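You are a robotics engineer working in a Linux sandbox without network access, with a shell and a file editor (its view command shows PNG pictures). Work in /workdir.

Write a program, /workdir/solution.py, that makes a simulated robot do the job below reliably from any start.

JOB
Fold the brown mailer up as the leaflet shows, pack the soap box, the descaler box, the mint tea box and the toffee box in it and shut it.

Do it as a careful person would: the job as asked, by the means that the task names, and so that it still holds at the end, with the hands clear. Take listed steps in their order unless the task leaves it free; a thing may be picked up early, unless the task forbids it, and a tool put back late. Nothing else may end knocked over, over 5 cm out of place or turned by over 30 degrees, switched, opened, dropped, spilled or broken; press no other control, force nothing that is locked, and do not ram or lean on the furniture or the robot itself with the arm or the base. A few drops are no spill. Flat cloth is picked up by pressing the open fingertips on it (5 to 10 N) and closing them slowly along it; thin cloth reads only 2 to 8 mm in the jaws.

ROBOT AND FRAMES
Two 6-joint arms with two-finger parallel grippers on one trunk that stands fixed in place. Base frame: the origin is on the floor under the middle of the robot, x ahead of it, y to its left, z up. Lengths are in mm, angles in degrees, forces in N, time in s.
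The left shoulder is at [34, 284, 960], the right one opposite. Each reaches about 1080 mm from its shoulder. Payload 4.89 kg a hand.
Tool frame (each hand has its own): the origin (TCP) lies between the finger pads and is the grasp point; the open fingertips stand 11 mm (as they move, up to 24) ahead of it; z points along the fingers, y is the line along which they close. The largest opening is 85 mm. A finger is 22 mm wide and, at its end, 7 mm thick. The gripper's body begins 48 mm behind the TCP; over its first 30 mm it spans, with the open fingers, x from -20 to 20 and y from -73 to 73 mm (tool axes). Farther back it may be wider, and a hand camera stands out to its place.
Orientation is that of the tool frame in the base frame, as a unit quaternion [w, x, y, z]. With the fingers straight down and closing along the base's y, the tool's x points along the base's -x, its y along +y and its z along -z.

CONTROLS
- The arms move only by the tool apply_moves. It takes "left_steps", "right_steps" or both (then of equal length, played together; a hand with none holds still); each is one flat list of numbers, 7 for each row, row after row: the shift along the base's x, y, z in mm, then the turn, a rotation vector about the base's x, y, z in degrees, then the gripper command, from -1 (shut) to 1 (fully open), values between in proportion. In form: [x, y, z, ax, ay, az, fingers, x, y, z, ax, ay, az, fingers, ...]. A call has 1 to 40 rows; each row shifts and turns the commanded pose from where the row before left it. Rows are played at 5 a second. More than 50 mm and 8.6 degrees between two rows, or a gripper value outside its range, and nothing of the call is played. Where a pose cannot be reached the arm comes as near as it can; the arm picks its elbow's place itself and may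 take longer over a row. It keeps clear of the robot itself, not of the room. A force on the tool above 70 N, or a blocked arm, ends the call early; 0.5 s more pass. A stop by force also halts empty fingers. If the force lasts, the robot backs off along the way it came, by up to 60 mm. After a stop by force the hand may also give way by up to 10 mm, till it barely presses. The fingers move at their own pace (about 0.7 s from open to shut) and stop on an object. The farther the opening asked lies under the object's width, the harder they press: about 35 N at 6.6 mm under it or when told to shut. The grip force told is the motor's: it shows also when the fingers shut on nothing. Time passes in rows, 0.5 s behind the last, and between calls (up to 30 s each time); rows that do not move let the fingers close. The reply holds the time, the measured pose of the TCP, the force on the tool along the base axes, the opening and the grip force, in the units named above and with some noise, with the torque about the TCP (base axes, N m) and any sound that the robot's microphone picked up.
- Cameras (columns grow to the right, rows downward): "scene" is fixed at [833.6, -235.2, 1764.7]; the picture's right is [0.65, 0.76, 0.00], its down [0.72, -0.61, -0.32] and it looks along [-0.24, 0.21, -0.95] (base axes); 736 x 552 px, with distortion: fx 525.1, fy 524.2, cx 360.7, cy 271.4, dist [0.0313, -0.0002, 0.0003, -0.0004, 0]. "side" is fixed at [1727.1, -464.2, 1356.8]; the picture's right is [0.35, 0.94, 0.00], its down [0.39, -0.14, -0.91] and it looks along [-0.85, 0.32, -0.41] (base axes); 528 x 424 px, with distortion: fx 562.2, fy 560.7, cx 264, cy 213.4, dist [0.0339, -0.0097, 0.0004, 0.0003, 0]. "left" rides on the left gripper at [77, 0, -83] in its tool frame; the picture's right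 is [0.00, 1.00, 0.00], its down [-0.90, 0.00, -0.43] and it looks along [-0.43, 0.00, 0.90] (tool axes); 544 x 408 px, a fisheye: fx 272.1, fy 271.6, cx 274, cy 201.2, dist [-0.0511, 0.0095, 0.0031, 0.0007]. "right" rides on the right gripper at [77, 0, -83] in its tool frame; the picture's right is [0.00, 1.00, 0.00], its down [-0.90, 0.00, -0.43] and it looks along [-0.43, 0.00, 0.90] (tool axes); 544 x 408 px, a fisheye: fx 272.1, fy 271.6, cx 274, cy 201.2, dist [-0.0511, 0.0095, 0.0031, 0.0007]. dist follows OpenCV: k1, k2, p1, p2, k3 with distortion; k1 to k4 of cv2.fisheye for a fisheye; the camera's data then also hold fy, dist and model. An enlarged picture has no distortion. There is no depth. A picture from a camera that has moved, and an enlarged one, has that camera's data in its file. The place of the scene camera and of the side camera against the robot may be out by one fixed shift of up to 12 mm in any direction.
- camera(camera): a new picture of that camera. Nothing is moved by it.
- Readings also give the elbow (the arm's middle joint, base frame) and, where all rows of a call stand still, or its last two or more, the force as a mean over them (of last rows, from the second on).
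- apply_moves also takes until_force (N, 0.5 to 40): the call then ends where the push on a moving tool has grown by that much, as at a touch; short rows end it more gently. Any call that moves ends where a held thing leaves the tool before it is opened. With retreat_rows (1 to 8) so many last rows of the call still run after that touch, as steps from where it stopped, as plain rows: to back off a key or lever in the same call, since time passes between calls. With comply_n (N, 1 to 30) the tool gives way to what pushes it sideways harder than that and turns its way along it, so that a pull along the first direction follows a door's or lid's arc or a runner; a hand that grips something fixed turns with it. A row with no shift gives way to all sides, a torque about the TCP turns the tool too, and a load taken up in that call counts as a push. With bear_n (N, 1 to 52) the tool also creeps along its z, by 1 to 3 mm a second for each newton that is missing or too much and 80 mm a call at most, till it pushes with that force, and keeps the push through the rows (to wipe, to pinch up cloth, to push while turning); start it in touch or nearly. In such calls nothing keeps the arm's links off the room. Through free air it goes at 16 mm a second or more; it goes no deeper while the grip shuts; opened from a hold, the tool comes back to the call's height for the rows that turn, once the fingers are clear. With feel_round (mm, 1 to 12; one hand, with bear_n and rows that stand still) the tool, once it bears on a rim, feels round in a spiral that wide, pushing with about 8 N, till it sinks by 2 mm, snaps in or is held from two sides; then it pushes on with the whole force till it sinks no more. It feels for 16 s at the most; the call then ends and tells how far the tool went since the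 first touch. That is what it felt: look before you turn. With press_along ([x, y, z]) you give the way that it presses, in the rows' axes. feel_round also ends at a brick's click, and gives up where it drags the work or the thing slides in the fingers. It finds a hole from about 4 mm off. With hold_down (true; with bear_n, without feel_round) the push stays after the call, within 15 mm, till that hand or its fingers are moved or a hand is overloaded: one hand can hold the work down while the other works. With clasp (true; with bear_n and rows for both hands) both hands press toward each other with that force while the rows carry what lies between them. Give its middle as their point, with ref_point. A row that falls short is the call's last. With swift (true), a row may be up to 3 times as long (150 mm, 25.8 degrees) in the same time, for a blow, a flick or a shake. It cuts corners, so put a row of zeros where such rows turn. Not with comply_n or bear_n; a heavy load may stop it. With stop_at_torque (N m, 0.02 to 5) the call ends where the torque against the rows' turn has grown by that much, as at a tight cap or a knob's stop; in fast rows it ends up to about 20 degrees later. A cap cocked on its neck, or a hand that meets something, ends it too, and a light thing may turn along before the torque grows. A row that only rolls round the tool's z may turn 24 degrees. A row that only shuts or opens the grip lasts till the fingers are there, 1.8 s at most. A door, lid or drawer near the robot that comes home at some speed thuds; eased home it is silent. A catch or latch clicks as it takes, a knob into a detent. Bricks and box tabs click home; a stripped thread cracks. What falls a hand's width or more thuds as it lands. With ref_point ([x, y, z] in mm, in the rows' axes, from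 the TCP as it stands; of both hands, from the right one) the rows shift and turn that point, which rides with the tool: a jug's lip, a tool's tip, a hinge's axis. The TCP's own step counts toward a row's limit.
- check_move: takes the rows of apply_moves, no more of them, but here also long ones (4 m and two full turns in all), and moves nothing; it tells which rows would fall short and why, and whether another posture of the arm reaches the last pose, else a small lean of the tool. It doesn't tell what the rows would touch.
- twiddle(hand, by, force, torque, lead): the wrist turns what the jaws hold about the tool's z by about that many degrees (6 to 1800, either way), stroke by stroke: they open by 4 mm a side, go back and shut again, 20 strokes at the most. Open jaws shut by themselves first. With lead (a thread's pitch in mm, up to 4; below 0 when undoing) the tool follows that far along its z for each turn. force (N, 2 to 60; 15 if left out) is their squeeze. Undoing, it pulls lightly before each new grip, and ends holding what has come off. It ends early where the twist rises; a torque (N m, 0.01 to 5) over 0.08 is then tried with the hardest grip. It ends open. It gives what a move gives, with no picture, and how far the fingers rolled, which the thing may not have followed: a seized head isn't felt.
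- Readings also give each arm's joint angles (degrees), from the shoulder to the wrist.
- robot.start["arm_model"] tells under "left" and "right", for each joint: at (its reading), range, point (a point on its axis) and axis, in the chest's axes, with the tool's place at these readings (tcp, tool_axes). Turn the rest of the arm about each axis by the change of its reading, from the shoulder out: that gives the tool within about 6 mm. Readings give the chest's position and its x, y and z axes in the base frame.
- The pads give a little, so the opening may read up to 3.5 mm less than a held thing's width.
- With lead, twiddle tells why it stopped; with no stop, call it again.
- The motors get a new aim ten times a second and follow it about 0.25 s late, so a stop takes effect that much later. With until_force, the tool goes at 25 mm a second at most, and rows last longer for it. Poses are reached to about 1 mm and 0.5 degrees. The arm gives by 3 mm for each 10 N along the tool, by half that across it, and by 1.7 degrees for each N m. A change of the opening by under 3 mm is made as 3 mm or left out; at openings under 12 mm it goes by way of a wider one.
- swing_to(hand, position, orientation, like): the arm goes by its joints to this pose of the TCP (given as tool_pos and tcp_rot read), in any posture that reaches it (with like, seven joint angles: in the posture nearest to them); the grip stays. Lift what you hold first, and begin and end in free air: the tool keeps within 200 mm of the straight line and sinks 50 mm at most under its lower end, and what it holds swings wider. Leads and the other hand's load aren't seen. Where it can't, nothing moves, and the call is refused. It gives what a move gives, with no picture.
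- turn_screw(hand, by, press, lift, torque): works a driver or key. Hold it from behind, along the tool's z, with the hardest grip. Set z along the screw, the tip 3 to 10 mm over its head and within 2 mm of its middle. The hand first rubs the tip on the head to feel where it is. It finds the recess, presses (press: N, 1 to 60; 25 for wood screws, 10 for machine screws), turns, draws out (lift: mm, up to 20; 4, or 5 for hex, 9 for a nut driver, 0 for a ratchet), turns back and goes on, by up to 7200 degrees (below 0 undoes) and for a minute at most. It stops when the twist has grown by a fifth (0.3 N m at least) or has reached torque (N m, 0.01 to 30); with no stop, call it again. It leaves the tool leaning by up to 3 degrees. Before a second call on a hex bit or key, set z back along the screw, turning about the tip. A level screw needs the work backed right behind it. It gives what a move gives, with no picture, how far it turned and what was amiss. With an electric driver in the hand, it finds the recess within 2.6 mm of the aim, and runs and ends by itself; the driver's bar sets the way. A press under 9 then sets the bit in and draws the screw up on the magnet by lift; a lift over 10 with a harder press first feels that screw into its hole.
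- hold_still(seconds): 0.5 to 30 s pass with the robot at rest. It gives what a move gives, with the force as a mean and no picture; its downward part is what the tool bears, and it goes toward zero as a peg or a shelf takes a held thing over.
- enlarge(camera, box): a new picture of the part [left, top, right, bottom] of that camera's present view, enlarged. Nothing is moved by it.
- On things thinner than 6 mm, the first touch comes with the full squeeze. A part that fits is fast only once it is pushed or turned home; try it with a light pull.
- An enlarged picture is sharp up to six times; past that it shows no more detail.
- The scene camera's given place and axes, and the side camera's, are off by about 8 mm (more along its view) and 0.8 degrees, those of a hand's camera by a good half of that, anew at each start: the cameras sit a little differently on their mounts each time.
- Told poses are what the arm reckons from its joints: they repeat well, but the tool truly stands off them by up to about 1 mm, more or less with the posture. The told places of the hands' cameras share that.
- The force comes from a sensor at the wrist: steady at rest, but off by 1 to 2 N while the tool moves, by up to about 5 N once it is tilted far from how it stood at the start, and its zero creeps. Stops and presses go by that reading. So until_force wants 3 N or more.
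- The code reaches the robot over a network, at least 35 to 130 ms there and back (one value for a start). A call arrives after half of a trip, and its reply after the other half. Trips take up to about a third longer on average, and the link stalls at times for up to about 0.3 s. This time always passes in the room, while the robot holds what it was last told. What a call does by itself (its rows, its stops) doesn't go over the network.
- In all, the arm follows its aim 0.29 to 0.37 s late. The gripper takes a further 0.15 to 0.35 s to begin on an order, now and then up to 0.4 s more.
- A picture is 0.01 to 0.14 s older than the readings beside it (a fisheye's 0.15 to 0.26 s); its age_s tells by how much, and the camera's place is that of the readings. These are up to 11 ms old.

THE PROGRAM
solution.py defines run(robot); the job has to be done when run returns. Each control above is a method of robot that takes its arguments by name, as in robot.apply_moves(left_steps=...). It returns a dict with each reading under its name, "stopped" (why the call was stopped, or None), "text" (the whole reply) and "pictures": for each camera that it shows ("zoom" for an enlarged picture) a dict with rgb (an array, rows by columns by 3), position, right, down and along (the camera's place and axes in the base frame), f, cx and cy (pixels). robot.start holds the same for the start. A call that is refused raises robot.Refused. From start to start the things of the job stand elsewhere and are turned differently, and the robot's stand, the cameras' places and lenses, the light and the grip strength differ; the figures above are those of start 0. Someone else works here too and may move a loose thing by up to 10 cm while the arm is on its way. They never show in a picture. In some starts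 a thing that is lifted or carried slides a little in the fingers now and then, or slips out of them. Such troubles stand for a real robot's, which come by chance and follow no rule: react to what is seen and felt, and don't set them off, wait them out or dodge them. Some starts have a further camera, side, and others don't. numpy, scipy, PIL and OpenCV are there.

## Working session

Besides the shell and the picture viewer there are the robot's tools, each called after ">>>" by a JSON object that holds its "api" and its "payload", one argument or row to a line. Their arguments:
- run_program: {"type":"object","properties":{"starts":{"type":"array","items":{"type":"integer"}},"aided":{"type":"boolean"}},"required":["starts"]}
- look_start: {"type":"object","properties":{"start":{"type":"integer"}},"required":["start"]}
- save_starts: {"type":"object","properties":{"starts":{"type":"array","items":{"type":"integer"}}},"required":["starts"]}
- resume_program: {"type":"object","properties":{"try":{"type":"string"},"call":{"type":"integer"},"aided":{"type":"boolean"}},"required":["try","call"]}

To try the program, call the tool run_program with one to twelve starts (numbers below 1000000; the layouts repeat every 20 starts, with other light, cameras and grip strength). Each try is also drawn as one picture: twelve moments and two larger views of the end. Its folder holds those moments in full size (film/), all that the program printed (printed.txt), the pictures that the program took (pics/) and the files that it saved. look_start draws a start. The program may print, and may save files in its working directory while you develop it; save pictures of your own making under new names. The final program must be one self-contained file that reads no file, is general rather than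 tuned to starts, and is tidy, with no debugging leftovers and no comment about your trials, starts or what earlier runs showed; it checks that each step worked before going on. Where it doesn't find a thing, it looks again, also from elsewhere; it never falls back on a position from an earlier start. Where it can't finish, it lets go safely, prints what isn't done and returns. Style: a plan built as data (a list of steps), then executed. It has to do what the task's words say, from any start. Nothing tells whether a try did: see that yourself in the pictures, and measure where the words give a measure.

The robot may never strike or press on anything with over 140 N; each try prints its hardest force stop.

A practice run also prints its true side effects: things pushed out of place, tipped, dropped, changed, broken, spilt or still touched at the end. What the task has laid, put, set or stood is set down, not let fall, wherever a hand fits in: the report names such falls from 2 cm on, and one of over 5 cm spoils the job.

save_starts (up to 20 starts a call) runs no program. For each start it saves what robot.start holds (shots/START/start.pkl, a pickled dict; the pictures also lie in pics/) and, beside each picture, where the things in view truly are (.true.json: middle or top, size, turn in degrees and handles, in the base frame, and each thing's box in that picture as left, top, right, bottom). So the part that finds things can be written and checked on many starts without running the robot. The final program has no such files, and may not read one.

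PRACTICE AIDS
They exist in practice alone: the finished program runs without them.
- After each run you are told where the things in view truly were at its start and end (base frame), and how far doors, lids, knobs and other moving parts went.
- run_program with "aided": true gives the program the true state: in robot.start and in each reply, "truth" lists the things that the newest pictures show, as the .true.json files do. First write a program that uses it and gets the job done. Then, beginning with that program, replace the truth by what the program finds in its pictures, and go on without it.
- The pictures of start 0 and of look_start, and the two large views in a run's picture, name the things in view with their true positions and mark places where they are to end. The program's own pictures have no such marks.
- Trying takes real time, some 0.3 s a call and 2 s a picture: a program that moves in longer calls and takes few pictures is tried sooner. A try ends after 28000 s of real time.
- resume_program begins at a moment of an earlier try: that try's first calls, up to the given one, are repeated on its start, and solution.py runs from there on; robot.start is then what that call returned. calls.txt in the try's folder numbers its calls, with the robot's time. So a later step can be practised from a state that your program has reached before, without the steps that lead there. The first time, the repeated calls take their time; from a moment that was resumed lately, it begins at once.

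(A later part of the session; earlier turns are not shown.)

```bash
cd /workdir && cat things.py see.py
```

```text
# ---------------------------------------------------------------- the things of the job

# The mailer's frame: origin under the middle of its base, x to its right, y toward its lid.
SIDE = {-1: 'left', 1: 'right'}
HALF = 1.5      # half the card's thickness

# A colour is log(red / green) and log(green / blue), less those of the grey table.
BROWN, PINK, BLUE, GREEN, YELLOW = (0.19, 0.26), (0.31, -0.07), (-0.34, -0.33), (-0.41, 0.36), (0.21, 0.94)
WHITE = (0, 0)
BOXES = {'soap box': ((68, 42, 18), PINK), 'descaler box': ((70, 40, 17), BLUE),
         'mint tea box': ((70, 44, 18), GREEN), 'toffee box': ((66, 40, 17), YELLOW)}


def rectangle(x0, x1, y0, y1):
    return [(x0, y0), (x1, y0), (x1, y1), (x0, y1)]


def prism(outline, z0, z1):
    return np.array([(x, y, z) for z in (z0, z1) for x, y in outline], float)


def cutting_pattern():
    """Each panel of the flat mailer: its parent, a point of its crease, the way out from the crease, its corners."""
    ear = [(94.8, 62), (145, 62), (148.8, 66), (148.8, 101.5), (124, 115), (94.8, 117.3)]
    wing = [(87.2, 122.7), (95, 124), (105, 129), (114, 137), (122, 146), (130, 157), (138.4, 171),
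            (138.4, 209.5), (87.2, 227.5)]
    tuck = [(82.3, 234.7), (82.3, 266), (80.5, 275), (75.5, 283), (68, 288), (59, 289.7)]
    panels = {
        'base': (None, (0, 0), (0, 1), rectangle(-98.1, 98.1, -59, 59)),
        'front wall': ('base', (0, -59), (0, -1), rectangle(-94.8, 94.8, -119.1, -59)),
        'back wall': ('base', (0, 59), (0, 1), rectangle(-94.8, 94.8, 59, 120)),
        'lid': ('back wall', (0, 120), (0, 1), rectangle(-87.2, 87.2, 120, 234.7)),
        'tuck flap': ('lid', (0, 234.7), (0, 1), tuck + [(-x, y) for x, y in tuck[::-1]])}
    for s, side in SIDE.items():
        for name, parent, crease, outline in (
                ('front ear', 'front wall', 94.8, [(x, -y) for x, y in ear]),
                ('back ear', 'back wall', 94.8, ear),
                ('lid wing', 'lid', 87.2, wing),
                ('outer wall', 'base', 98.1, rectangle(98.1, 159.2, -60.3, 60.3)),
                ('wall top', side + ' outer wall', 159.2, rectangle(159.2, 166, -56, 56)),
                ('inner wall', side + ' wall top', 166, [(166, -55.7), (223.8, -53), (223.8, 53), (166, 55.7)]),
                ('front tab', side + ' inner wall', 223.8, rectangle(223.8, 226.8, -42, -20)),
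                ('back tab', side + ' inner wall', 223.8, rectangle(223.8, 226.8, 20, 42))):
            panels[side + ' ' + name] = (parent, (s * crease, 0), (s, 0), [(s * x, y) for x, y in outline])
    return {name: (*panel[:3], prism(panel[3], -HALF, HALF)) for name, panel in panels.items()}


PANELS = cutting_pattern()
TRAY = {'front wall': 90, 'back wall': 90}


def placing(panel, folds):
    """Rotation and shift that take a panel from the flat pattern to its place at these crease angles."""
    parent, crease, out, _ = PANELS[panel]
    if parent is None:
        return np.eye(3), np.array([0, 0, HALF])
    axes, shift = placing(parent, folds)
    bend, pivot = turn(np.array([out[1], -out[0], 0]) * folds.get(panel, 0)), np.array([*crease, 0])
    return axes @ bend, shift + axes @ (pivot - bend @ pivot)


def panel_corners(panel, folds):
    axes, shift = placing(panel, folds)
    return PANELS[panel][3] @ axes.T + shift


class Thing:
    """Convex solids of one colour. The state holds their place and, for the mailer, its crease angles."""

    def __init__(self, name, colour, shape, yaws, inset=-20):
        self.name, self.colour, self.shape = name, colour, shape
        self.yaws, self.inset = yaws, inset     # how it may be turned, and how near to the table's edge it may stand
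        self.state, self.lost = {}, False

    @property
    def place(self):
        return np.array([self.state[key] for key in ('x', 'y', 'yaw')])

    @place.setter
    def place(self, place):
        self.state.update(zip(('x', 'y', 'yaw'), place))

    def solids(self, state, table):
        frame = Frame([state['x'], state['y'], table.level + state.get('z', 0)], state['yaw'])
        return [frame.out(solid) for solid in self.shape(state)]


def new_mailer():
    return Thing('mailer', BROWN, lambda folds: [panel_corners(panel, folds) for panel in PANELS], range(-180, 180, 5))


def new_box(name):
    (length, width, height), colour = BOXES[name]
    block = prism(rectangle(-length / 2, length / 2, -width / 2, width / 2), 0, height)
    return Thing(name, colour, lambda state: [block], range(0, 180, 12))


LEAFLET = np.array([(-210, -96, 0), (210, -96, 0), (-210, 52, 265), (210, 52, 265)], float)


def new_leaflet():
    return Thing('leaflet', WHITE, lambda state: [LEAFLET], range(-30, 31, 3), 100)


TABLE_SIZE = 860, 700
CELL = 4    # the plan of the table is a grid of cells this wide
GRID = np.stack(np.meshgrid(np.arange(100., 1300, CELL), np.arange(-620., 720, CELL), indexing='ij'), -1)


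class Table:
    """The table's top. Until it is measured, it is taken as a strip at the usual height before the robot."""

    def __init__(self):
        self.level, self.measured = 740, False
        self.near, self.far, self.right, self.left = 350, 1000, -170, 120

    def frame(self, place=(0, 0, 0)):
        return Frame([place[0], place[1], self.level], place[2])

    def points(self, plan):
        return np.concatenate([plan, np.full((*np.shape(plan)[:-1], 1), self.level)], -1)

    def inside(self, plan):
        """How far these points lie within the edges."""
        return np.minimum(plan - (self.near, self.right), (self.far, self.left) - plan).min(-1)


# ---------------------------------------------------------------- seeing

CAMERAS = ('scene',) + HANDS
LOOSE = {'x': 20, 'y': 20, 'yaw': 8}
SQUARE_TO = np.array([[0, -1], [1, 0]])


def lookup(image, pixels):
    pixels = np.float32(np.clip(pixels, -9, 9999))
    return cv2.remap(image, pixels[..., 0], pixels[..., 1], cv2.INTER_LINEAR)


def paint(image, pixels, value):
    cv2.fillPoly(image, [np.int32(np.clip(pixels, -3000, 3000) * 8)], value, shift=3)


def footprint(solids):
    mask = np.zeros(GRID.shape[:2], np.uint8)
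    for solid in solids:
        paint(mask, cv2.convexHull(np.float32((solid[:, :2] - GRID[0, 0])[:, ::-1] / CELL)), 1)
    return mask > 0


def distance_from(mask):
    """Each cell's distance in mm from the nearest marked cell."""
    return cv2.distanceTransform(np.uint8(mask == 0), cv2.DIST_L2, 5) * CELL


class View:
    """One picture, with its tones taken against the table's and with the arms and the floor masked."""

    def __init__(self, camera, picture, mounts, arms, table, focus):
        self.camera, self.picture, self.mounts = camera, picture, mounts
        self.place = np.array(picture['position'], float)
        self.axes = np.array([picture[axis] for axis in ('right', 'down', 'along')], float)
        red, green, blue = np.log(cv2.GaussianBlur(np.float32(picture['rgb']), (0, 0), 0.7) + 4).transpose(2, 0, 1)
        self.tones = np.dstack([red - green, green - blue, (red + green + blue) / 3])
        self.bare_of_arms = np.ones_like(red)
        for ball, pixel in zip(arms, self.pixels(arms[:, :3])):
            size = (ball[3] + 6) / np.linalg.norm(ball[:3] - self.place)
            if size < 0.7 and (ball[:3] - self.place) @ self.axes[2] > 20:
                cv2.circle(self.bare_of_arms, tuple(map(int, pixel)), int(1.2 * picture['f'] * np.arcsin(size)), 0, -1)
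        self.clear = self.bare_of_arms.copy()
        if table.measured:
            floor = np.array(rectangle(-300, 1700, table.right - 1000, table.right + 3))
            paint(self.clear, self.pixels(table.points(np.vstack(np.linspace(floor, np.roll(floor, -1, 0), 80, axis=1)))), 0)
        grey = self.table_tone(table, focus)
        self.tones -= grey
        self.headroom = max(np.log(250) - grey[2], 0.2)

    def pixels(self, points, mounts=None):
        """Where points show. `mounts` holds, by camera and axis, how far each camera sits off its told place."""
        picture, mount = self.picture, [(mounts or self.mounts)[self.camera, i] for i in range(6)]
        x, y, z = np.moveaxis(((points - self.place) @ self.axes.T - mount[:3]) @ turn(mount[3:]), -1, 0)
        k = picture['dist'] if picture.get('model') else np.zeros(5)
        if picture.get('model') == 'fisheye':
            aside = np.hypot(x, y) + 1e-9
            angle = np.arctan2(aside, z)
            gain = angle * np.polyval([*k[::-1], 1], np.minimum(angle, 1.3) ** 2) / aside
            u, v = x * gain, y * gain
        else:
            x, y = x / np.maximum(z, 1), y / np.maximum(z, 1)
            r2 = np.minimum(x * x + y * y, 2)
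            gain = 1 + k[0] * r2 + k[1] * r2 ** 2 + k[4] * r2 ** 3 + 2 * (k[2] * y + k[3] * x)
            u, v = x * gain + k[3] * r2, y * gain + k[2] * r2
        return np.stack([picture['f'] * u + picture['cx'], picture.get('fy', picture['f']) * v + picture['cy']], -1)

    def table_tone(self, table, focus):
        """The tone of the table near the focus: of all that is greyish there, that which is least brown."""
        plan = GRID[::3, ::3][table.inside(GRID[::3, ::3]) > 10]
        pixels = self.pixels(table.points(plan[np.argsort(np.linalg.norm(plan - focus, axis=1))]))[None]
        tones = lookup(self.tones, pixels)[lookup(self.clear, pixels) == 1]
        greys = tones[(np.abs(tones - (0, 0.02, 4.9)) < (0.2, 0.2, 1)).all(1)]
        if len(greys) < 10:
            return np.median(self.tones, (0, 1))
        warmth = greys[:, :2].sum(1)
        return np.median(greys[warmth < np.percentile(warmth, 20) + 0.18][:400], 0)

    def likeness(self, colour):
        """From 1 where the picture has this colour to -1 where it has another; 0 where it is masked."""
        red, green, light = self.tones.transpose(2, 0, 1)
        if colour == WHITE:
            like = np.minimum(10 * (light + 2 * np.minimum(red + green, 0.08)) - 2, 0.4 - 2 * self.likeness(BROWN))
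        elif colour == YELLOW:      # under glare only its hue tells it from the card
            ratio = (red + 1j * green) / complex(*colour)
            like = 6 * (ratio.real - 1.9 * np.abs(ratio.imag) + 0.22 * np.minimum(light, 0.25) - 0.275)
        else:
            ratio = (red + 1j * green) / complex(*colour)
            if colour == PINK:      # it washes out in a bright picture
                ratio += 1.5 * np.maximum(light / self.headroom - 0.4, 0)
            like = 2 * (np.minimum(ratio.real, 1) - np.maximum(np.abs(ratio.imag) - 0.15, 0)) - 1
        return np.float32(np.clip(like, -1, 1) * self.clear)

    def rim(self, solids):
        """Points round the solids' silhouette, as blends of their corners, and the way out there in the picture."""
        corners = np.vstack(solids)
        pick, first = np.eye(len(corners)), 0
        covered, blends, normals = np.zeros_like(self.clear), [], []
        for solid in solids:
            rays = (solid - self.place) @ self.axes.T
            rays /= np.linalg.norm(rays, axis=1)[:, None]
            ahead = unit(rays.mean(0))
            right = unit(np.cross([0, 1, 0], ahead))
            flat = rays @ np.c_[right, np.cross(ahead, right)] / np.maximum(rays @ ahead, 0.05)[:, None]
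            hull = cv2.convexHull(np.float32(flat * 1000), returnPoints=False).ravel() + first
            first += len(solid)
            ends = np.roll(hull, -1)
            counts = np.int32(np.linalg.norm(corners[ends] - corners[hull], axis=1) / 4) + 1
            share = np.concatenate([np.arange(count) / count for count in counts])
            along = np.repeat(pick[ends] - pick[hull], counts, 0)
            blend = np.repeat(pick[hull], counts, 0) + share[:, None] * along
            pixels = self.pixels(blend @ corners)
            paint(covered, pixels, 1)
            normal = (self.pixels((blend + along / 100) @ corners) - pixels) @ SQUARE_TO
            blends.append(blend[share > 0])
            normals.append((normal / (np.hypot(*normal.T)[:, None] + 1e-12))[share > 0])
        blend, normal = np.vstack(blends), np.vstack(normals)
        beside = self.pixels(blend @ corners)[:, None] + np.array([-5, 2.5, 5])[:, None] * normal[:, None]
        free = ((lookup(covered, beside) > 0.5) == (True, False, False)).all(1) & (lookup(self.clear, beside) == 1).all(1)
        return blend[free], normal[free]


def edge_offsets(likeness, pixels, normals, reach):
    """How far along each normal the colour ends, in pixels; NaN where there is no clean edge within reach."""
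    steps = np.arange(-reach - 4, reach + 5)
    profile = lookup(likeness, pixels[:, None] + steps[:, None] * normals[:, None])
    runs = np.lib.stride_tricks.sliding_window_view(profile, 8, axis=1)
    clean = (runs[..., 3] > 0) & (runs[..., 4] <= 0) & (runs[..., :3].mean(2) > 0.2) & (runs[..., 5:].mean(2) < -0.3)
    offsets = np.where(clean, steps[3:-4] + runs[..., 3] / np.maximum(runs[..., 3] - runs[..., 4], 1e-6), np.inf)
    nearest = offsets[np.arange(len(pixels)), np.abs(offsets).argmin(1)]
    return np.where(np.isfinite(nearest), nearest, np.nan)


def fit(thing, guess, views, table, spreads):
    """Draws the thing's silhouette onto the edges in the views by changing the values named in `spreads`, each
    within about its spread. Gives the values, the number of rim points on an edge and the number in view."""
    values, keys, spread = dict(guess), list(spreads), np.array(list(spreads.values()), float)
    start, likenesses = np.array([values[key] for key in keys]), [view.likeness(thing.colour) for view in views]
    for reach in (24, 24, 16, 16, 10, 10, 7, 7, 5, 5):
        trials = [values] + [{**values, key: values[key] + 0.05} for key in keys]
        solids = [thing.solids(trial, table) for trial in trials]
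        corners = [np.vstack(each) for each in solids]
        now = np.array([values[key] for key in keys])
        stiffness, pull, matched, total = np.diag(spread ** -2), (start - now) / spread ** 2, 0, 0
        for view, likeness in zip(views, likenesses):
            blend, normals = view.rim(solids[0])
            if not len(blend):
                continue
            pixels = np.array([view.pixels(blend @ each, trial) for each, trial in zip(corners, trials)])
            offsets = edge_offsets(likeness, pixels[0], normals, reach)
            seen = np.isfinite(offsets)
            slack = 1 + view.picture['f'] / np.linalg.norm(blend[seen] @ corners[0] - view.place, axis=1)
            slopes = ((pixels[1:] - pixels[0]) * normals).sum(2)[:, seen] / 0.05
            weights = 1 / ((reach - 5) ** 2 / 2 + slack ** 2 + 4 * offsets[seen] ** 2)
            stiffness += slopes * weights @ slopes.T
            pull += slopes * weights @ offsets[seen]
            matched, total = matched + np.sum(np.abs(offsets[seen]) < 1.4 * slack), total + len(blend)
        values.update(zip(keys, now + np.linalg.solve(stiffness, pull)))
    return {key: values[key] for key in keys}, matched, total


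def search(thing, view, table):
    """The place on the table at which the thing's silhouette covers its colour best."""
    plan = lookup(view.likeness(thing.colour), view.pixels(table.points(GRID)))
    allowed = table.inside(GRID) > (thing.inset if table.measured else -200)

    def best_cover(near, yaw):
        solids = thing.solids({**thing.state, 'x': near[0], 'y': near[1], 'yaw': yaw}, table)
        shadows = [view.place[:2] + ray[:, :2] * (table.level - view.place[2]) / np.minimum(ray[:, 2:], -20) - near
                   for ray in (solid - view.place for solid in solids)]
        half = min(int(np.abs(np.vstack(shadows)).max() / CELL) + 8, 140)
        inside = np.zeros((2 * half + 1,) * 2, np.float32)
        for shadow in shadows:
            paint(inside, cv2.convexHull(np.float32(shadow[:, ::-1] / CELL + half)), 1)
        around = cv2.dilate(inside, np.ones((11, 11))) - inside
        pattern = inside / (inside.sum() + 1) - around / (around.sum() + 1)
        scores = cv2.filter2D(plan, -1, pattern, borderType=cv2.BORDER_CONSTANT)[allowed]
        return scores.max(), *GRID[allowed][scores.argmax()], yaw

    place = thing.place if thing.state else GRID[allowed].mean(0)
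    for _ in range(2):      # a tall thing's silhouette depends on where it stands
        _, *place = max(best_cover(np.array(place[:2]), yaw) for yaw in thing.yaws)
    return dict(zip(LOOSE, place))


def plainness(view, frame, panel, folds):
    """The share of a panel's cut edges that the picture shows sharply where these crease angles would put them."""
    _, crease, out, flat = PANELS[panel]
    count = len(flat) // 2
    corners = frame.out(panel_corners(panel, folds)).reshape(2, count, 3).mean(0)
    depths, sharp = (flat[:count, :2] - crease) @ out, []
    for i in range(count):
        length = np.linalg.norm(corners[i] - corners[i - 1])
        if max(depths[i - 1], depths[i]) > 1 and length > 18:
            pixels = view.pixels(np.linspace(corners[i - 1], corners[i], int(length / 2)))
            across = pixels[:, None] + np.arange(-4, 5)[:, None] * (unit(pixels[-1] - pixels[0]) @ SQUARE_TO)
            light = lookup(view.tones, across)[lookup(view.bare_of_arms, across).min(1) == 1][..., 2]
            sharp += list(np.abs(light[:, 3:] - light[:, :-3]).max(1) > 0.15)
    return np.mean(sharp) if len(sharp) > 15 else np.nan


class Eyes:
    def __init__(self, arms, table):
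        self.arms, self.table, self.views = arms, table, {}
        self.mounts = {(camera, axis): 0 for camera in CAMERAS for axis in range(6)}
        self.overview = None

    def look(self, cameras, thing=None):
        """New views; with a thing, that of the scene camera is enlarged round it."""
        robot, focus = self.arms.robot, thing.place[:2] if thing else (650, 0)
        self.arms.call('hold_still', seconds=0.5)
        for camera in cameras:
            picture = None
            if camera == 'scene' and thing:
                pixels = self.overview.pixels(np.vstack(thing.solids(thing.state, self.table)))
                size = np.array(self.overview.clear.shape[::-1])
                box = [*np.clip(pixels.min(0) - 50, 0, size - 60), *np.clip(pixels.max(0) + 50, 60, size)]
                picture = robot.enlarge(camera=camera, box=[int(edge) for edge in box])['pictures']['zoom']
            self.views[camera] = View(camera, picture or robot.camera(camera=camera)['pictures'][camera],
                                      self.mounts, self.arms.shape(), self.table, focus)
            if camera == 'scene' and not thing:
                self.overview = self.views[camera]
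        return [self.views[camera] for camera in cameras]

    def find(self, thing, views, spreads=LOOSE, share=0.7):
        """Finds the thing where it was last, else anywhere in the views. Tells whether it did."""
        for view in [None] * bool(thing.state) + views:
            guess = {**self.mounts, **thing.state, 'z': 0, **(search(thing, view, self.table) if view else {})}
            values, matched, total = fit(thing, guess, views, self.table, spreads)
            if matched >= max(25, share * total):
                for key, value in values.items():
                    (self.mounts if key in self.mounts else thing.state)[key] = value
                thing.lost = False
                return True
        thing.lost = True
        return False

    def bare_table(self):
        """1 for the cells in which the last overview shows the table's own grey, -1 for others, 0 for hidden ones."""
        pixels = self.overview.pixels(self.table.points(GRID))
        grey = (np.abs(lookup(self.overview.tones, pixels)) < (0.05, 0.05, 0.36)).all(2)
        return np.where(grey, 1, -1) * (lookup(self.overview.bare_of_arms, pixels) == 1)

    def measure_table(self, mailer):
        """Finds the table's right and near edges in the last overview."""
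        table, xs, ys = self.table, GRID[:, 0, 0], GRID[0, :, 1]
        top = np.where(footprint(mailer.solids(mailer.state, table)), 1, self.bare_table())

        def beginning(votes, places):
            climb = np.cumsum(np.where(votes > 0, 1, -1))
            end = np.argmax(climb - np.minimum.accumulate(climb))
            return places[np.argmin(climb[:end + 1])] + CELL / 2
        table.right = beginning(top[(xs > table.near) & (xs < table.far)].sum(0), ys)
        table.near = beginning(top[:, (ys > table.right) & (ys < table.right + TABLE_SIZE[1] / 2)].sum(1), xs)
        table.far, table.left, table.measured = table.near + TABLE_SIZE[0], table.right + TABLE_SIZE[1], True
```

```bash
cd /workdir && cat job.py push.py boxes.py
```

```text
# ---------------------------------------------------------------- the state of the job

HAND_OF = {-1: 'left', 1: 'right'}
STATION_X = 596     # the mailer is folded this far ahead, its lid away from the robot, its right side off the table
OVERHUNG, SUPPORTED = 45, 115   # how far its middle lies within the table's edge
OVER_TRAY = to(0, 0, 130, 270, (0, -8), 85)


class Job:
    def __init__(self, robot):
        self.arms, self.table = Arms(robot), Table()
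        self.eyes = Eyes(self.arms, self.table)
        self.mailer, self.leaflet = new_mailer(), new_leaflet()
        self.boxes = {name: new_box(name) for name in BOXES}
        self.holder = None      # the hand that pinches the front wall
        self.carrier = None     # the hand that holds a box
        self.folds = {}         # the angles at which the creases should rest
        self.locked = set()     # panels that can no longer swing
        self.inset = OVERHUNG

    def station(self):
        return np.array([STATION_X, self.table.right + self.inset, -90])

    def work_at(self, place=(0, 0, 0)):
        """From here on the hands' waypoints are given in the frame of this place on the table."""
        self.arms.frame = self.table.frame(place)
        return self.arms

    def go_home(self, *hands):
        arms = self.work_at()
        away = [hand for hand in hands or HANDS if np.abs(arms.aim[hand] - HOME[hand]).max() > 5]
        if away:
            arms.travel({hand: arms.frame.pose_into(HOME[hand]) for hand in away})

    def spreads(self, thing):
        if thing.name in BOXES:
            return {**LOOSE, 'z': 4} if self.locked else LOOSE
        if not self.table.measured:     # the scene camera's height is not yet known
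            return {**LOOSE, ('scene', 2): 12}
        return {**LOOSE, **{key: 12 for key in self.folds if key not in self.locked}}

    def find(self, thing, cameras):
        if not self.eyes.find(thing, self.eyes.look(cameras, thing), self.spreads(thing)):
            raise Failed('the %s is not to be seen as expected' % thing.name)

    def expect(self, folds):
        self.folds.update(folds)
        self.mailer.state.update(self.folds)

    def locate(self, cameras=CAMERAS):
        """Finds the mailer and makes its frame the working one. A hand that pinches the front wall knows best where that is."""
        self.expect({})
        self.find(self.mailer, cameras)
        arms = self.work_at(self.mailer.place)
        offset = arms.tip(self.holder)[1] + 59 if self.holder else 0
        if abs(offset) > 12:
            raise Failed('the front wall has slipped from the jaws')
        self.mailer.place = *arms.frame.out([0, offset, 0])[:2], wrap(arms.frame.yaw)
        return self.work_at(self.mailer.place)

    def check_unmoved(self, cameras=CAMERAS):
        place = self.mailer.place
        self.locate(cameras)
        if np.abs(self.mailer.place - place).max() > 8:
            raise Failed('the mailer has moved')

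    def seek(self, thing):
        """Looks for a thing all over the table, first from above and then with the right hand's camera."""
        self.go_home()
        self.expect({})
        posts = [to(x, self.table.right + y, 320, 180, (0, 0), 85) for y in (100, 280) for x in (400, 620, 840)]
        if self.locked and thing.name in BOXES:
            posts.insert(0, Frame([*self.mailer.place[:2], 0], self.mailer.place[2]).pose_out(OVER_TRAY))
        posts = [post for post in posts if self.arms.free('right', post)]
        views = self.eyes.look(['scene'])
        while not self.eyes.find(thing, views, self.spreads(thing), 0.6):
            if not posts:
                raise Failed('the %s is nowhere to be seen' % thing.name)
            self.arms.travel({'right': posts.pop(0)})
            views = self.eyes.look(['right'])


def find_table(job):
    job.seek(job.mailer)
    job.eyes.measure_table(job.mailer)


def touch_table(job):
    job.go_home()
    job.eyes.look(['scene'])
    spots = GRID[(distance_from(job.eyes.bare_table() < 1) > 45) & (job.table.inside(GRID) > 50)]
    poses = (to(*spot, 25, 180, (0, 0), 0) for spot in spots[np.linalg.norm(spots - job.station()[:2], axis=1).argsort()])
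    pose = next((pose for pose in poses if job.arms.free('right', raised(pose, 100), raised(pose, -25))), None)
    if pose is None:
        raise Failed('no bare spot on the table')
    job.arms.travel({'right': pose})
    job.table.level += job.arms.feel('right', 50)
    job.work_at().go('right', to(z=100))


def calibrate(job):
    """Finds how the three cameras sit on their mounts, from views of the flat mailer."""
    arms, views = job.work_at(), []
    x, y, _ = job.table.frame(job.mailer.place).out([*BALANCE, 0])
    for pose in (to(x + 30, y - 40, 230, 180), to(x, y - 20, 200, 265), to(x - 110, y - 30, 170, 330)):
        arms.go('right', to(lean=(0, 0), jaws=85), pose)
        views += job.eyes.look(['right'], job.mailer)
    job.go_home('right')
    views += job.eyes.look(['scene'], job.mailer)
    arms.travel({'left': to(x - 60, y, 260, 180, (0, 0), 85)})
    views += job.eyes.look(['left'], job.mailer)
    job.go_home('left')
    play = {(camera, axis): (8 if axis < 3 else 0.8) / (1 if camera == 'scene' else 2) for camera, axis in job.eyes.mounts}
    if not job.eyes.find(job.mailer, views, {**LOOSE, **play}, 0.88):
        raise Failed('the views of the mailer do not agree')


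def survey(job):
    find_table(job)
    for thing in (job.leaflet, *job.boxes.values()):
        if not job.eyes.find(thing, [job.eyes.overview], share=0.5 if thing is job.leaflet else 0.7):
            job.seek(thing)
    corners = job.table.frame(job.leaflet.place).out(LEAFLET)
    job.arms.obstacles = np.vstack([balls(*ends, 3, 22) for ends in np.linspace(corners[:2], corners[2:], 17)])


# ---------------------------------------------------------------- sliding the flat mailer to the table's edge

BALANCE, GYRATION = (0, 50), 165    # the flat mailer's centre of mass and the radius of its friction
OUTLINE = np.array([complex(s * x, y) for s in (-1, 1) for x, y in (
    (50, -119), (124, -115), (149, -101), (227, -53), (227, 0), (227, 53), (149, 101), (138, 171), (138, 210), (72, 288))])

# The shut fingers fit these nooks of the outline, and can push there in these directions.
NOOKS = (((156, -71.5), (95, 115, 135, 155, 175)), ((156, 71.5), (185, 205, 225, 245, 265)),
         ((94.5, 239), (195, 220, 245)))
PUSHES = np.array([(s * x, y, 90 + s * (way - 90), length) for s in (-1, 1) for (x, y), ways in NOOKS
                   for way in ways for length in (14, 28, 44, 62, 82, 105, 130)])


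def heading(angle):
    return np.exp(1j * np.radians(angle))


def as_pairs(numbers):
    return np.stack([numbers.real, numbers.imag], -1)


def laid(places, points):
    """Points of the pattern, as complex numbers, with the mailer at these places."""
    return places[..., :1] + 1j * places[..., 1:2] + heading(places[..., 2:]) * points


def pushed(places, pushes, part=1):
    """Where a push takes the flat mailer, by the usual model of slow sliding."""
    x, y, way, length = np.moveaxis(pushes, -1, 0)
    spin = np.degrees(((x - BALANCE[0]) * sin(way) - (y - BALANCE[1]) * cos(way)) * length * part / GYRATION ** 2)
    yaw, balance = places[..., 2], complex(*BALANCE)
    middle = laid(places, balance)[..., 0] + length * part * np.sinc(spin / 360) * heading(yaw + way + spin / 2)
    origin = middle - heading(yaw + spin) * balance
    return np.stack([origin.real, origin.imag, yaw + spin], -1)


def misfit(job, places):
    """Under 1 where the front wall's right end juts out over the table's edge and both arms can work on it."""
    off = places - (650, job.table.right + 60, -50)
    return np.linalg.norm([off[..., 0] / 65, off[..., 1] / 27, wrap(off[..., 2]) / 21], axis=0)


def leaflet_gap(job, points):
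    local = (points - complex(*job.leaflet.place[:2])) / heading(job.leaflet.place[2])
    return np.maximum(np.abs(local.real) - LEAFLET[1, 0], LEAFLET[1, 1] - local.imag)


def hazard(job, places, boxes):
    """A cost for each push's place: near the leaflet, on a box, too far off the table, or the nook out of reach."""
    rim, nook = laid(places, OUTLINE), laid(places, PUSHES[:, :1] + 1j * PUSHES[:, 1:2])[..., 0]
    support = job.table.inside(as_pairs(laid(places, complex(*BALANCE))[..., 0]))
    stretch = np.abs(nook - complex(*job.arms.bodies['right'].foot[:2]))
    shortfalls = [30 - leaflet_gap(job, rim).min(-1), 75 - support, 50 - leaflet_gap(job, nook), stretch - 880]
    shortfalls += [(60 - np.abs(rim - complex(*box.place[:2])).min(-1)) / 10 for box in boxes]
    return np.maximum(shortfalls, 0).sum(0) / 6


def push_way(place, push):
    """The right hand's poses for a push: down beside the nook, along with the mailer, back a little and up."""
    x, y, way, length = push
    nook = complex(x, y)
    clear = nook + 9 * complex(np.sign(x), np.sign(y))
    places = [pushed(place, push, part) for part in np.linspace(0, 1, 7)]
    roll = 180 + wrap(places[3][2] - 90, 180) - places[3][2]
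    stops = [(place, clear, 70), (place, clear, 0.2), *[(each, nook, 0.2) for each in places],
             (places[-1], nook - 4 * heading(way), 0.2), (places[-1], clear, 70)]
    return [to(*as_pairs(laid(each, point))[0], z, each[2] + roll, (0, 0), 0) for each, point, z in stops]


def plan_pushes(job, boxes):
    """The cheapest series of pushes that a beam search finds, of those whose first push the right hand can make."""
    start = job.mailer.place
    places, costs, series, options = start[None], np.zeros(1), [[]], []
    for _ in range(6):
        ends = pushed(places[:, None], PUSHES)
        spent = costs[:, None] + 0.3 + PUSHES[:, 3] / 500
        spent += sum(hazard(job, pushed(places[:, None], PUSHES, part), boxes) for part in (0.1, 0.55, 1))
        totals = spent + np.maximum(misfit(job, ends), 0.3)
        order = np.argsort(totals, axis=None)
        distinct = np.unique(np.round(ends.reshape(-1, 3)[order] / (20, 20, 8)), axis=0, return_index=True)[1]
        best = np.unravel_index(order[np.sort(distinct)[:80]], totals.shape)
        places, costs, series = ends[best], spent[best], [series[i] + [j] for i, j in zip(*best)]
        options += zip(totals[best], series)
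    barred = set()
    for _, pushes in sorted(options):
        if pushes[0] not in barred and job.work_at().free('right', *push_way(start, PUSHES[pushes[0]])):
            return PUSHES[pushes]
        barred.add(pushes[0])
    raise Failed('no way to push the mailer')


def slide_to_edge(job):
    job.go_home('left')
    for _ in range(14):
        x, y, _ = job.table.frame(job.mailer.place).out([*BALANCE, 0])
        job.work_at().travel({'right': to(min(x, 750), min(y - 30, 50), 220, 220, (0, 0), 0)})
        job.locate(['right'])
        place = job.mailer.place
        if misfit(job, place) < 1:
            return
        push = plan_pushes(job, job.boxes.values())[0]
        job.work_at().travel({'right': push_way(place, push)[0]})
        job.locate(['right'])
        if np.abs(wrap(job.mailer.place - place)).max() < 6:
            _, down, *along, up = push_way(job.mailer.place, push)
            job.work_at().go('right', raised(down, 12))
            job.arms.go('right', raised(down, 4), down, *along, pace=12)
            job.arms.go('right', up)
            job.mailer.place = pushed(job.mailer.place, push)
    raise Failed('the mailer does not slide into place')


# ---------------------------------------------------------------- handling the four boxes

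# Where each box goes in the mailer. The lid's wings and tuck flap need the room along the side and front walls.
BERTHS = {'soap box': (-43, 28), 'descaler box': (42.5, 28), 'mint tea box': (-42, -23), 'toffee box': (44, -22)}
TIPPED = 10     # a box is set in tipped by this much, which keeps the knuckles off the side wall
HOVER, LOW, HIGH = 90, 35, 80   # the hand looks from the first height and carries at the second, or over walls


def grasps():
    """Ways to take a box, the plainest first: the hand, its pose in the box's frame, the side of the box that the jaws
    span, and how far they are askew (they turn the box square as they shut). A leaning hand reaches farther."""
    holds = (1, 0), (1, -12), (1, 12), (0, 0), (1, -25), (1, 25)
    for cant, hand, lean, (side, skew), way in product((0, -12, 12), HANDS[::-1], range(0, 61, 5), holds, (90, 270)):
        if side or not cant:
            height = 8 + 8 * sin(lean) + abs(cant) / 3
            grasp = to(min(lean, 15) * side, 0, height, 180 * (lean > 35), (lean, 0), 85 - 15 * side)
            yield hand, Frame(yaw=way - 90 * side).pose_out(swung(grasp, grasp[:3], [cant, 0, 0])), side, skew


FETCHING = list(grasps())
PACKING = [('right', to(0, -5 * s, 10, 180 + 90 * s, (0, -12 * s), 85), 0, 0) for s in (1, -1)]


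def placed(job, hand, place, grasp, skew=0):
    """The hand's pose for a grasp of a box at this place."""
    askew = np.r_[grasp[:3], Frame(yaw=skew).pose_out(grasp)[3:]]
    return job.arms.bodies[hand].unwound(Frame([*place[:2], 0], place[2]).pose_out(askew))


def hand_clear(job, hand, box, pose):
    """Whether the hand keeps off the other boxes and off all that stands up of the mailer."""
    spread = tool_axes(pose)[:2, 1] * (pose[6] / 2 + 6)
    for other in job.boxes.values():
        tips = job.table.frame(other.place).into(job.table.points([pose[:2] + spread, pose[:2] - spread]))
        if other is not box and (np.abs(tips[:, :2]) < np.array(BOXES[other.name][0][:2]) / 2 + 13).all(1).any():
            return False
    edges = np.vstack([balls(*ends, 0, 12) for solid in job.mailer.solids(job.mailer.state, job.table)
                       for ends in zip(solid, np.roll(solid, 1, 0))])
    standing = edges[edges[:, 2] > job.table.level + 10]
    return not len(standing) or gap_between(job.arms.bodies[hand].shape(job.arms.frame.pose_out(pose))[1], standing) > 0


def choose_grasp(job, box, choices):
    """The first of these grasps that can be made, or None."""
    arms = job.work_at()
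    for hand, grasp, side, skew in choices:
        pose = placed(job, hand, box.place, grasp, skew)
        if arms.free(hand, backed(pose, HOVER), pose, raised(pose, LOW)) and hand_clear(job, hand, box, pose):
            return hand, pose, grasp, BOXES[box.name][0][side]
    return None


def check_hold(job, box, span):
    if not span - 6 < job.arms.opening(job.carrier) < span + 4 or job.arms.reading[job.carrier + '_gripper_force'] < 4:
        box.lost = True
        raise Failed('the %s is not in the jaws' % box.name)


def in_mailer_frame(job, box):
    return job.table.frame(job.mailer.place).into(box.solids(box.state, job.table)[0])


def approach(job, box, choices):
    """Brings a hand close to a box by stages. It looks at each stage, and begins anew if the box lies elsewhere."""
    arms, aimed, gap = job.work_at(), {}, HOVER
    for _ in range(8):
        choice = choose_grasp(job, box, choices)
        if not choice:
            raise Failed('the %s is out of reach' % box.name)
        hand, pose, _, _ = choice
        if hand not in aimed or np.abs(aimed[hand] - pose).max() > 14:
            job.go_home(*set(HANDS) - {hand})
            gap = HOVER
            arms.travel({hand: backed(pose, gap)})
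        elif gap == HOVER:
            gap = LOW
            arms.go(hand, backed(pose, gap), pace=20)
        else:
            return choice
        job.find(box, [hand])
        aimed = {hand: pose}
    raise Failed('the %s does not stay put' % box.name)


def pick_up(job, box, choices):
    """Takes a box. Gives the hand's pose in the box's frame and the width held."""
    arms, (hand, pose, grasp, span) = job.arms, approach(job, box, choices)
    if not arms.go(hand, pose, pace=5, until_force=8):
        box.lost = True
        raise Failed('the fingers do not get past the %s' % box.name)
    arms.jaws(hand, span - 8)
    job.carrier = hand
    check_hold(job, box, span)
    by_walls = job.locked and in_mailer_frame(job, box)[:, 1].max() > -65
    arms.shift(hand, z=HIGH if by_walls else LOW, pace=15)
    check_hold(job, box, span)
    return backed(grasp, finger_reach(grasp[6]) - finger_reach(span - 8), span - 8), span


def set_down(job, box, span, depth, opening):
    check_hold(job, box, span)
    job.arms.feel(job.carrier, depth, pace=2)
    job.arms.jaws(job.carrier, opening)
    hand, job.carrier = job.carrier, None
    job.arms.go(hand, backed(job.arms.pose(hand), 30), pace=8)
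    job.arms.go(hand, backed(job.arms.pose(hand), HOVER - 30))


def parking_room(job, box):
    """For each cell, how far a box there stays clear of the edges and the other things, and of all that folding sweeps."""
    places = [job.mailer.place]
    if not job.locked and misfit(job, places[0]) > 1:
        for push in plan_pushes(job, ()):
            places += [pushed(places[-1], push, part) for part in (0.25, 0.5, 0.75, 1)]
    places += list(np.linspace((*places[-1][:2], wrap(places[-1][2])), job.station(), 6))
    swept = [solid for place in places for solid in job.mailer.solids(dict(zip(LOOSE, place)), job.table)]
    swept += [job.table.frame(job.station()).out(prism(rectangle(-290, 0, -110, 290), 0, 0))]
    gaps = [job.table.inside(GRID) - 42, leaflet_gap(job, GRID @ (1, 1j)) - 90]
    gaps += [np.linalg.norm(GRID - other.place[:2], axis=2) - 100 for other in job.boxes.values() if other is not box]
    return np.min(gaps, 0), distance_from(footprint(swept)) - 50


def choose_spot(job, grasp, merit):
    """The place of most merit to which the hand can carry its box and from which the right hand can pack it."""
    arms, lifted = job.arms, job.arms.pose(job.carrier)
    spots = GRID[::5, ::5].reshape(-1, 2)[np.argsort(-merit[::5, ::5], axis=None)]
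    for spot in spots[:400]:
        for swing in (0, 40, -40, 80, -80, 120, -120):
            place = (*spot, lifted[3] - grasp[3] + swing)
            pose = placed(job, job.carrier, place, grasp)
            if handy(job, place) and arms.free(job.carrier, backed(pose, HOVER), pose, raised(pose, LOW), lifted):
                return place
    raise Failed('no room to put the box')


def park(job, name):
    """Puts a box out of the mailer's way, where the right hand can take it upright; by stages if need be."""
    box, arms = job.boxes[name], job.work_at()
    for stage in range(3):
        free, unswept = parking_room(job, box)
        unswept = np.minimum(unswept, STATION_X - 120 - GRID[..., 0])
        distance = np.linalg.norm(GRID - box.place[:2], axis=2)
        if np.minimum(free + 10, unswept).flat[distance.argmin()] > -15 * stage:
            if handy(job, box.place, 4) and choose_grasp(job, box, PACKING):
                return
        grasp, span = pick_up(job, box, FETCHING)
        hand = job.carrier
        place = choose_spot(job, grasp, 5 * np.minimum(free, 0) + np.minimum(free, 15) + np.minimum(unswept, 25) - distance / 15)
        pose = placed(job, hand, place, grasp)
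        arms.go(hand, raised(pose, arms.pose(hand)[2] - pose[2]), raised(pose, 12), pace=30)
        set_down(job, box, span, 20, min(span + 24, 85))
        box.place = place
        job.find(box, [hand])


def handy(job, place, margin=12):
    """Whether the right hand could take a box for packing there, and that much nearer to the robot."""
    poses = [placed(job, 'right', np.subtract(place, (margin, 0, 0)), grasp) for _, grasp, _, _ in PACKING]
    return any(job.arms.free('right', backed(pose, HOVER), pose - (0, 0, 0, margin, 0, 0, 0), pose + (0, 0, 0, margin, 0, 0, 0))
               for pose in poses)


def stowed(job, box):
    return (np.abs(in_mailer_frame(job, box)[:, :2]) < (92, 60)).all()


def slide_in_jaws(job, box, held):
    """How far the right hand's last view shows its box to have slid sideways from the frame `held`."""
    guess = dict(zip(('x', 'y', 'z', 'yaw'), (*held.origin - (0, 0, job.table.level), held.yaw)))
    values, matched, _ = fit(box, {**job.eyes.mounts, **guess}, [job.eyes.views['right']], job.table, {'x': 6, 'y': 6, 'z': 2})
    return held.into([values['x'], values['y'], 0])[1] if matched > 12 else 0


def pack(job, name):
    box, (x, y), length = job.boxes[name], BERTHS[name], BOXES[name][0][0]
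    release_front_wall(job)
    if not choose_grasp(job, box, PACKING):
        if stowed(job, box):
            return
        park(job, name)
    grasp, span = pick_up(job, box, PACKING)
    arms, s, yaw = job.work_at(job.mailer.place), np.sign(x), 270 - grasp[3]
    before_wall = Frame([x - 12 * s, -115, arms.pose('right')[2] - grasp[2]], yaw)
    arms.travel({'right': before_wall.pose_out(grasp)}, 0)
    held = Frame(arms.frame.out(before_wall.origin), arms.frame.yaw + yaw)
    job.locate(['scene', 'right'])
    check_hold(job, box, span)
    grasp[1] -= slide_in_jaws(job, box, held)
    level = Frame([x, y, 2 * HALF], yaw).pose_out(grasp)
    pose = swung(level, np.array([x - s * length / 2, y, 2 * HALF]), [0, -s * TIPPED, 0])
    inner = pose - (12 * s, 0, 0, 0, 0, 0, 0)
    arms.go('right', to(z=level[2] + HIGH), raised(inner, HIGH), raised(inner, 24), raised(pose, 22), pace=20)
    set_down(job, box, span, 28, span + 6)
    box.place = *arms.frame.out([x, y, 0])[:2], arms.frame.yaw
    arms.go('right', OVER_TRAY)
    job.find(box, ['right'])
    if not stowed(job, box):
        raise Failed('the %s does not lie in the mailer' % name)
```

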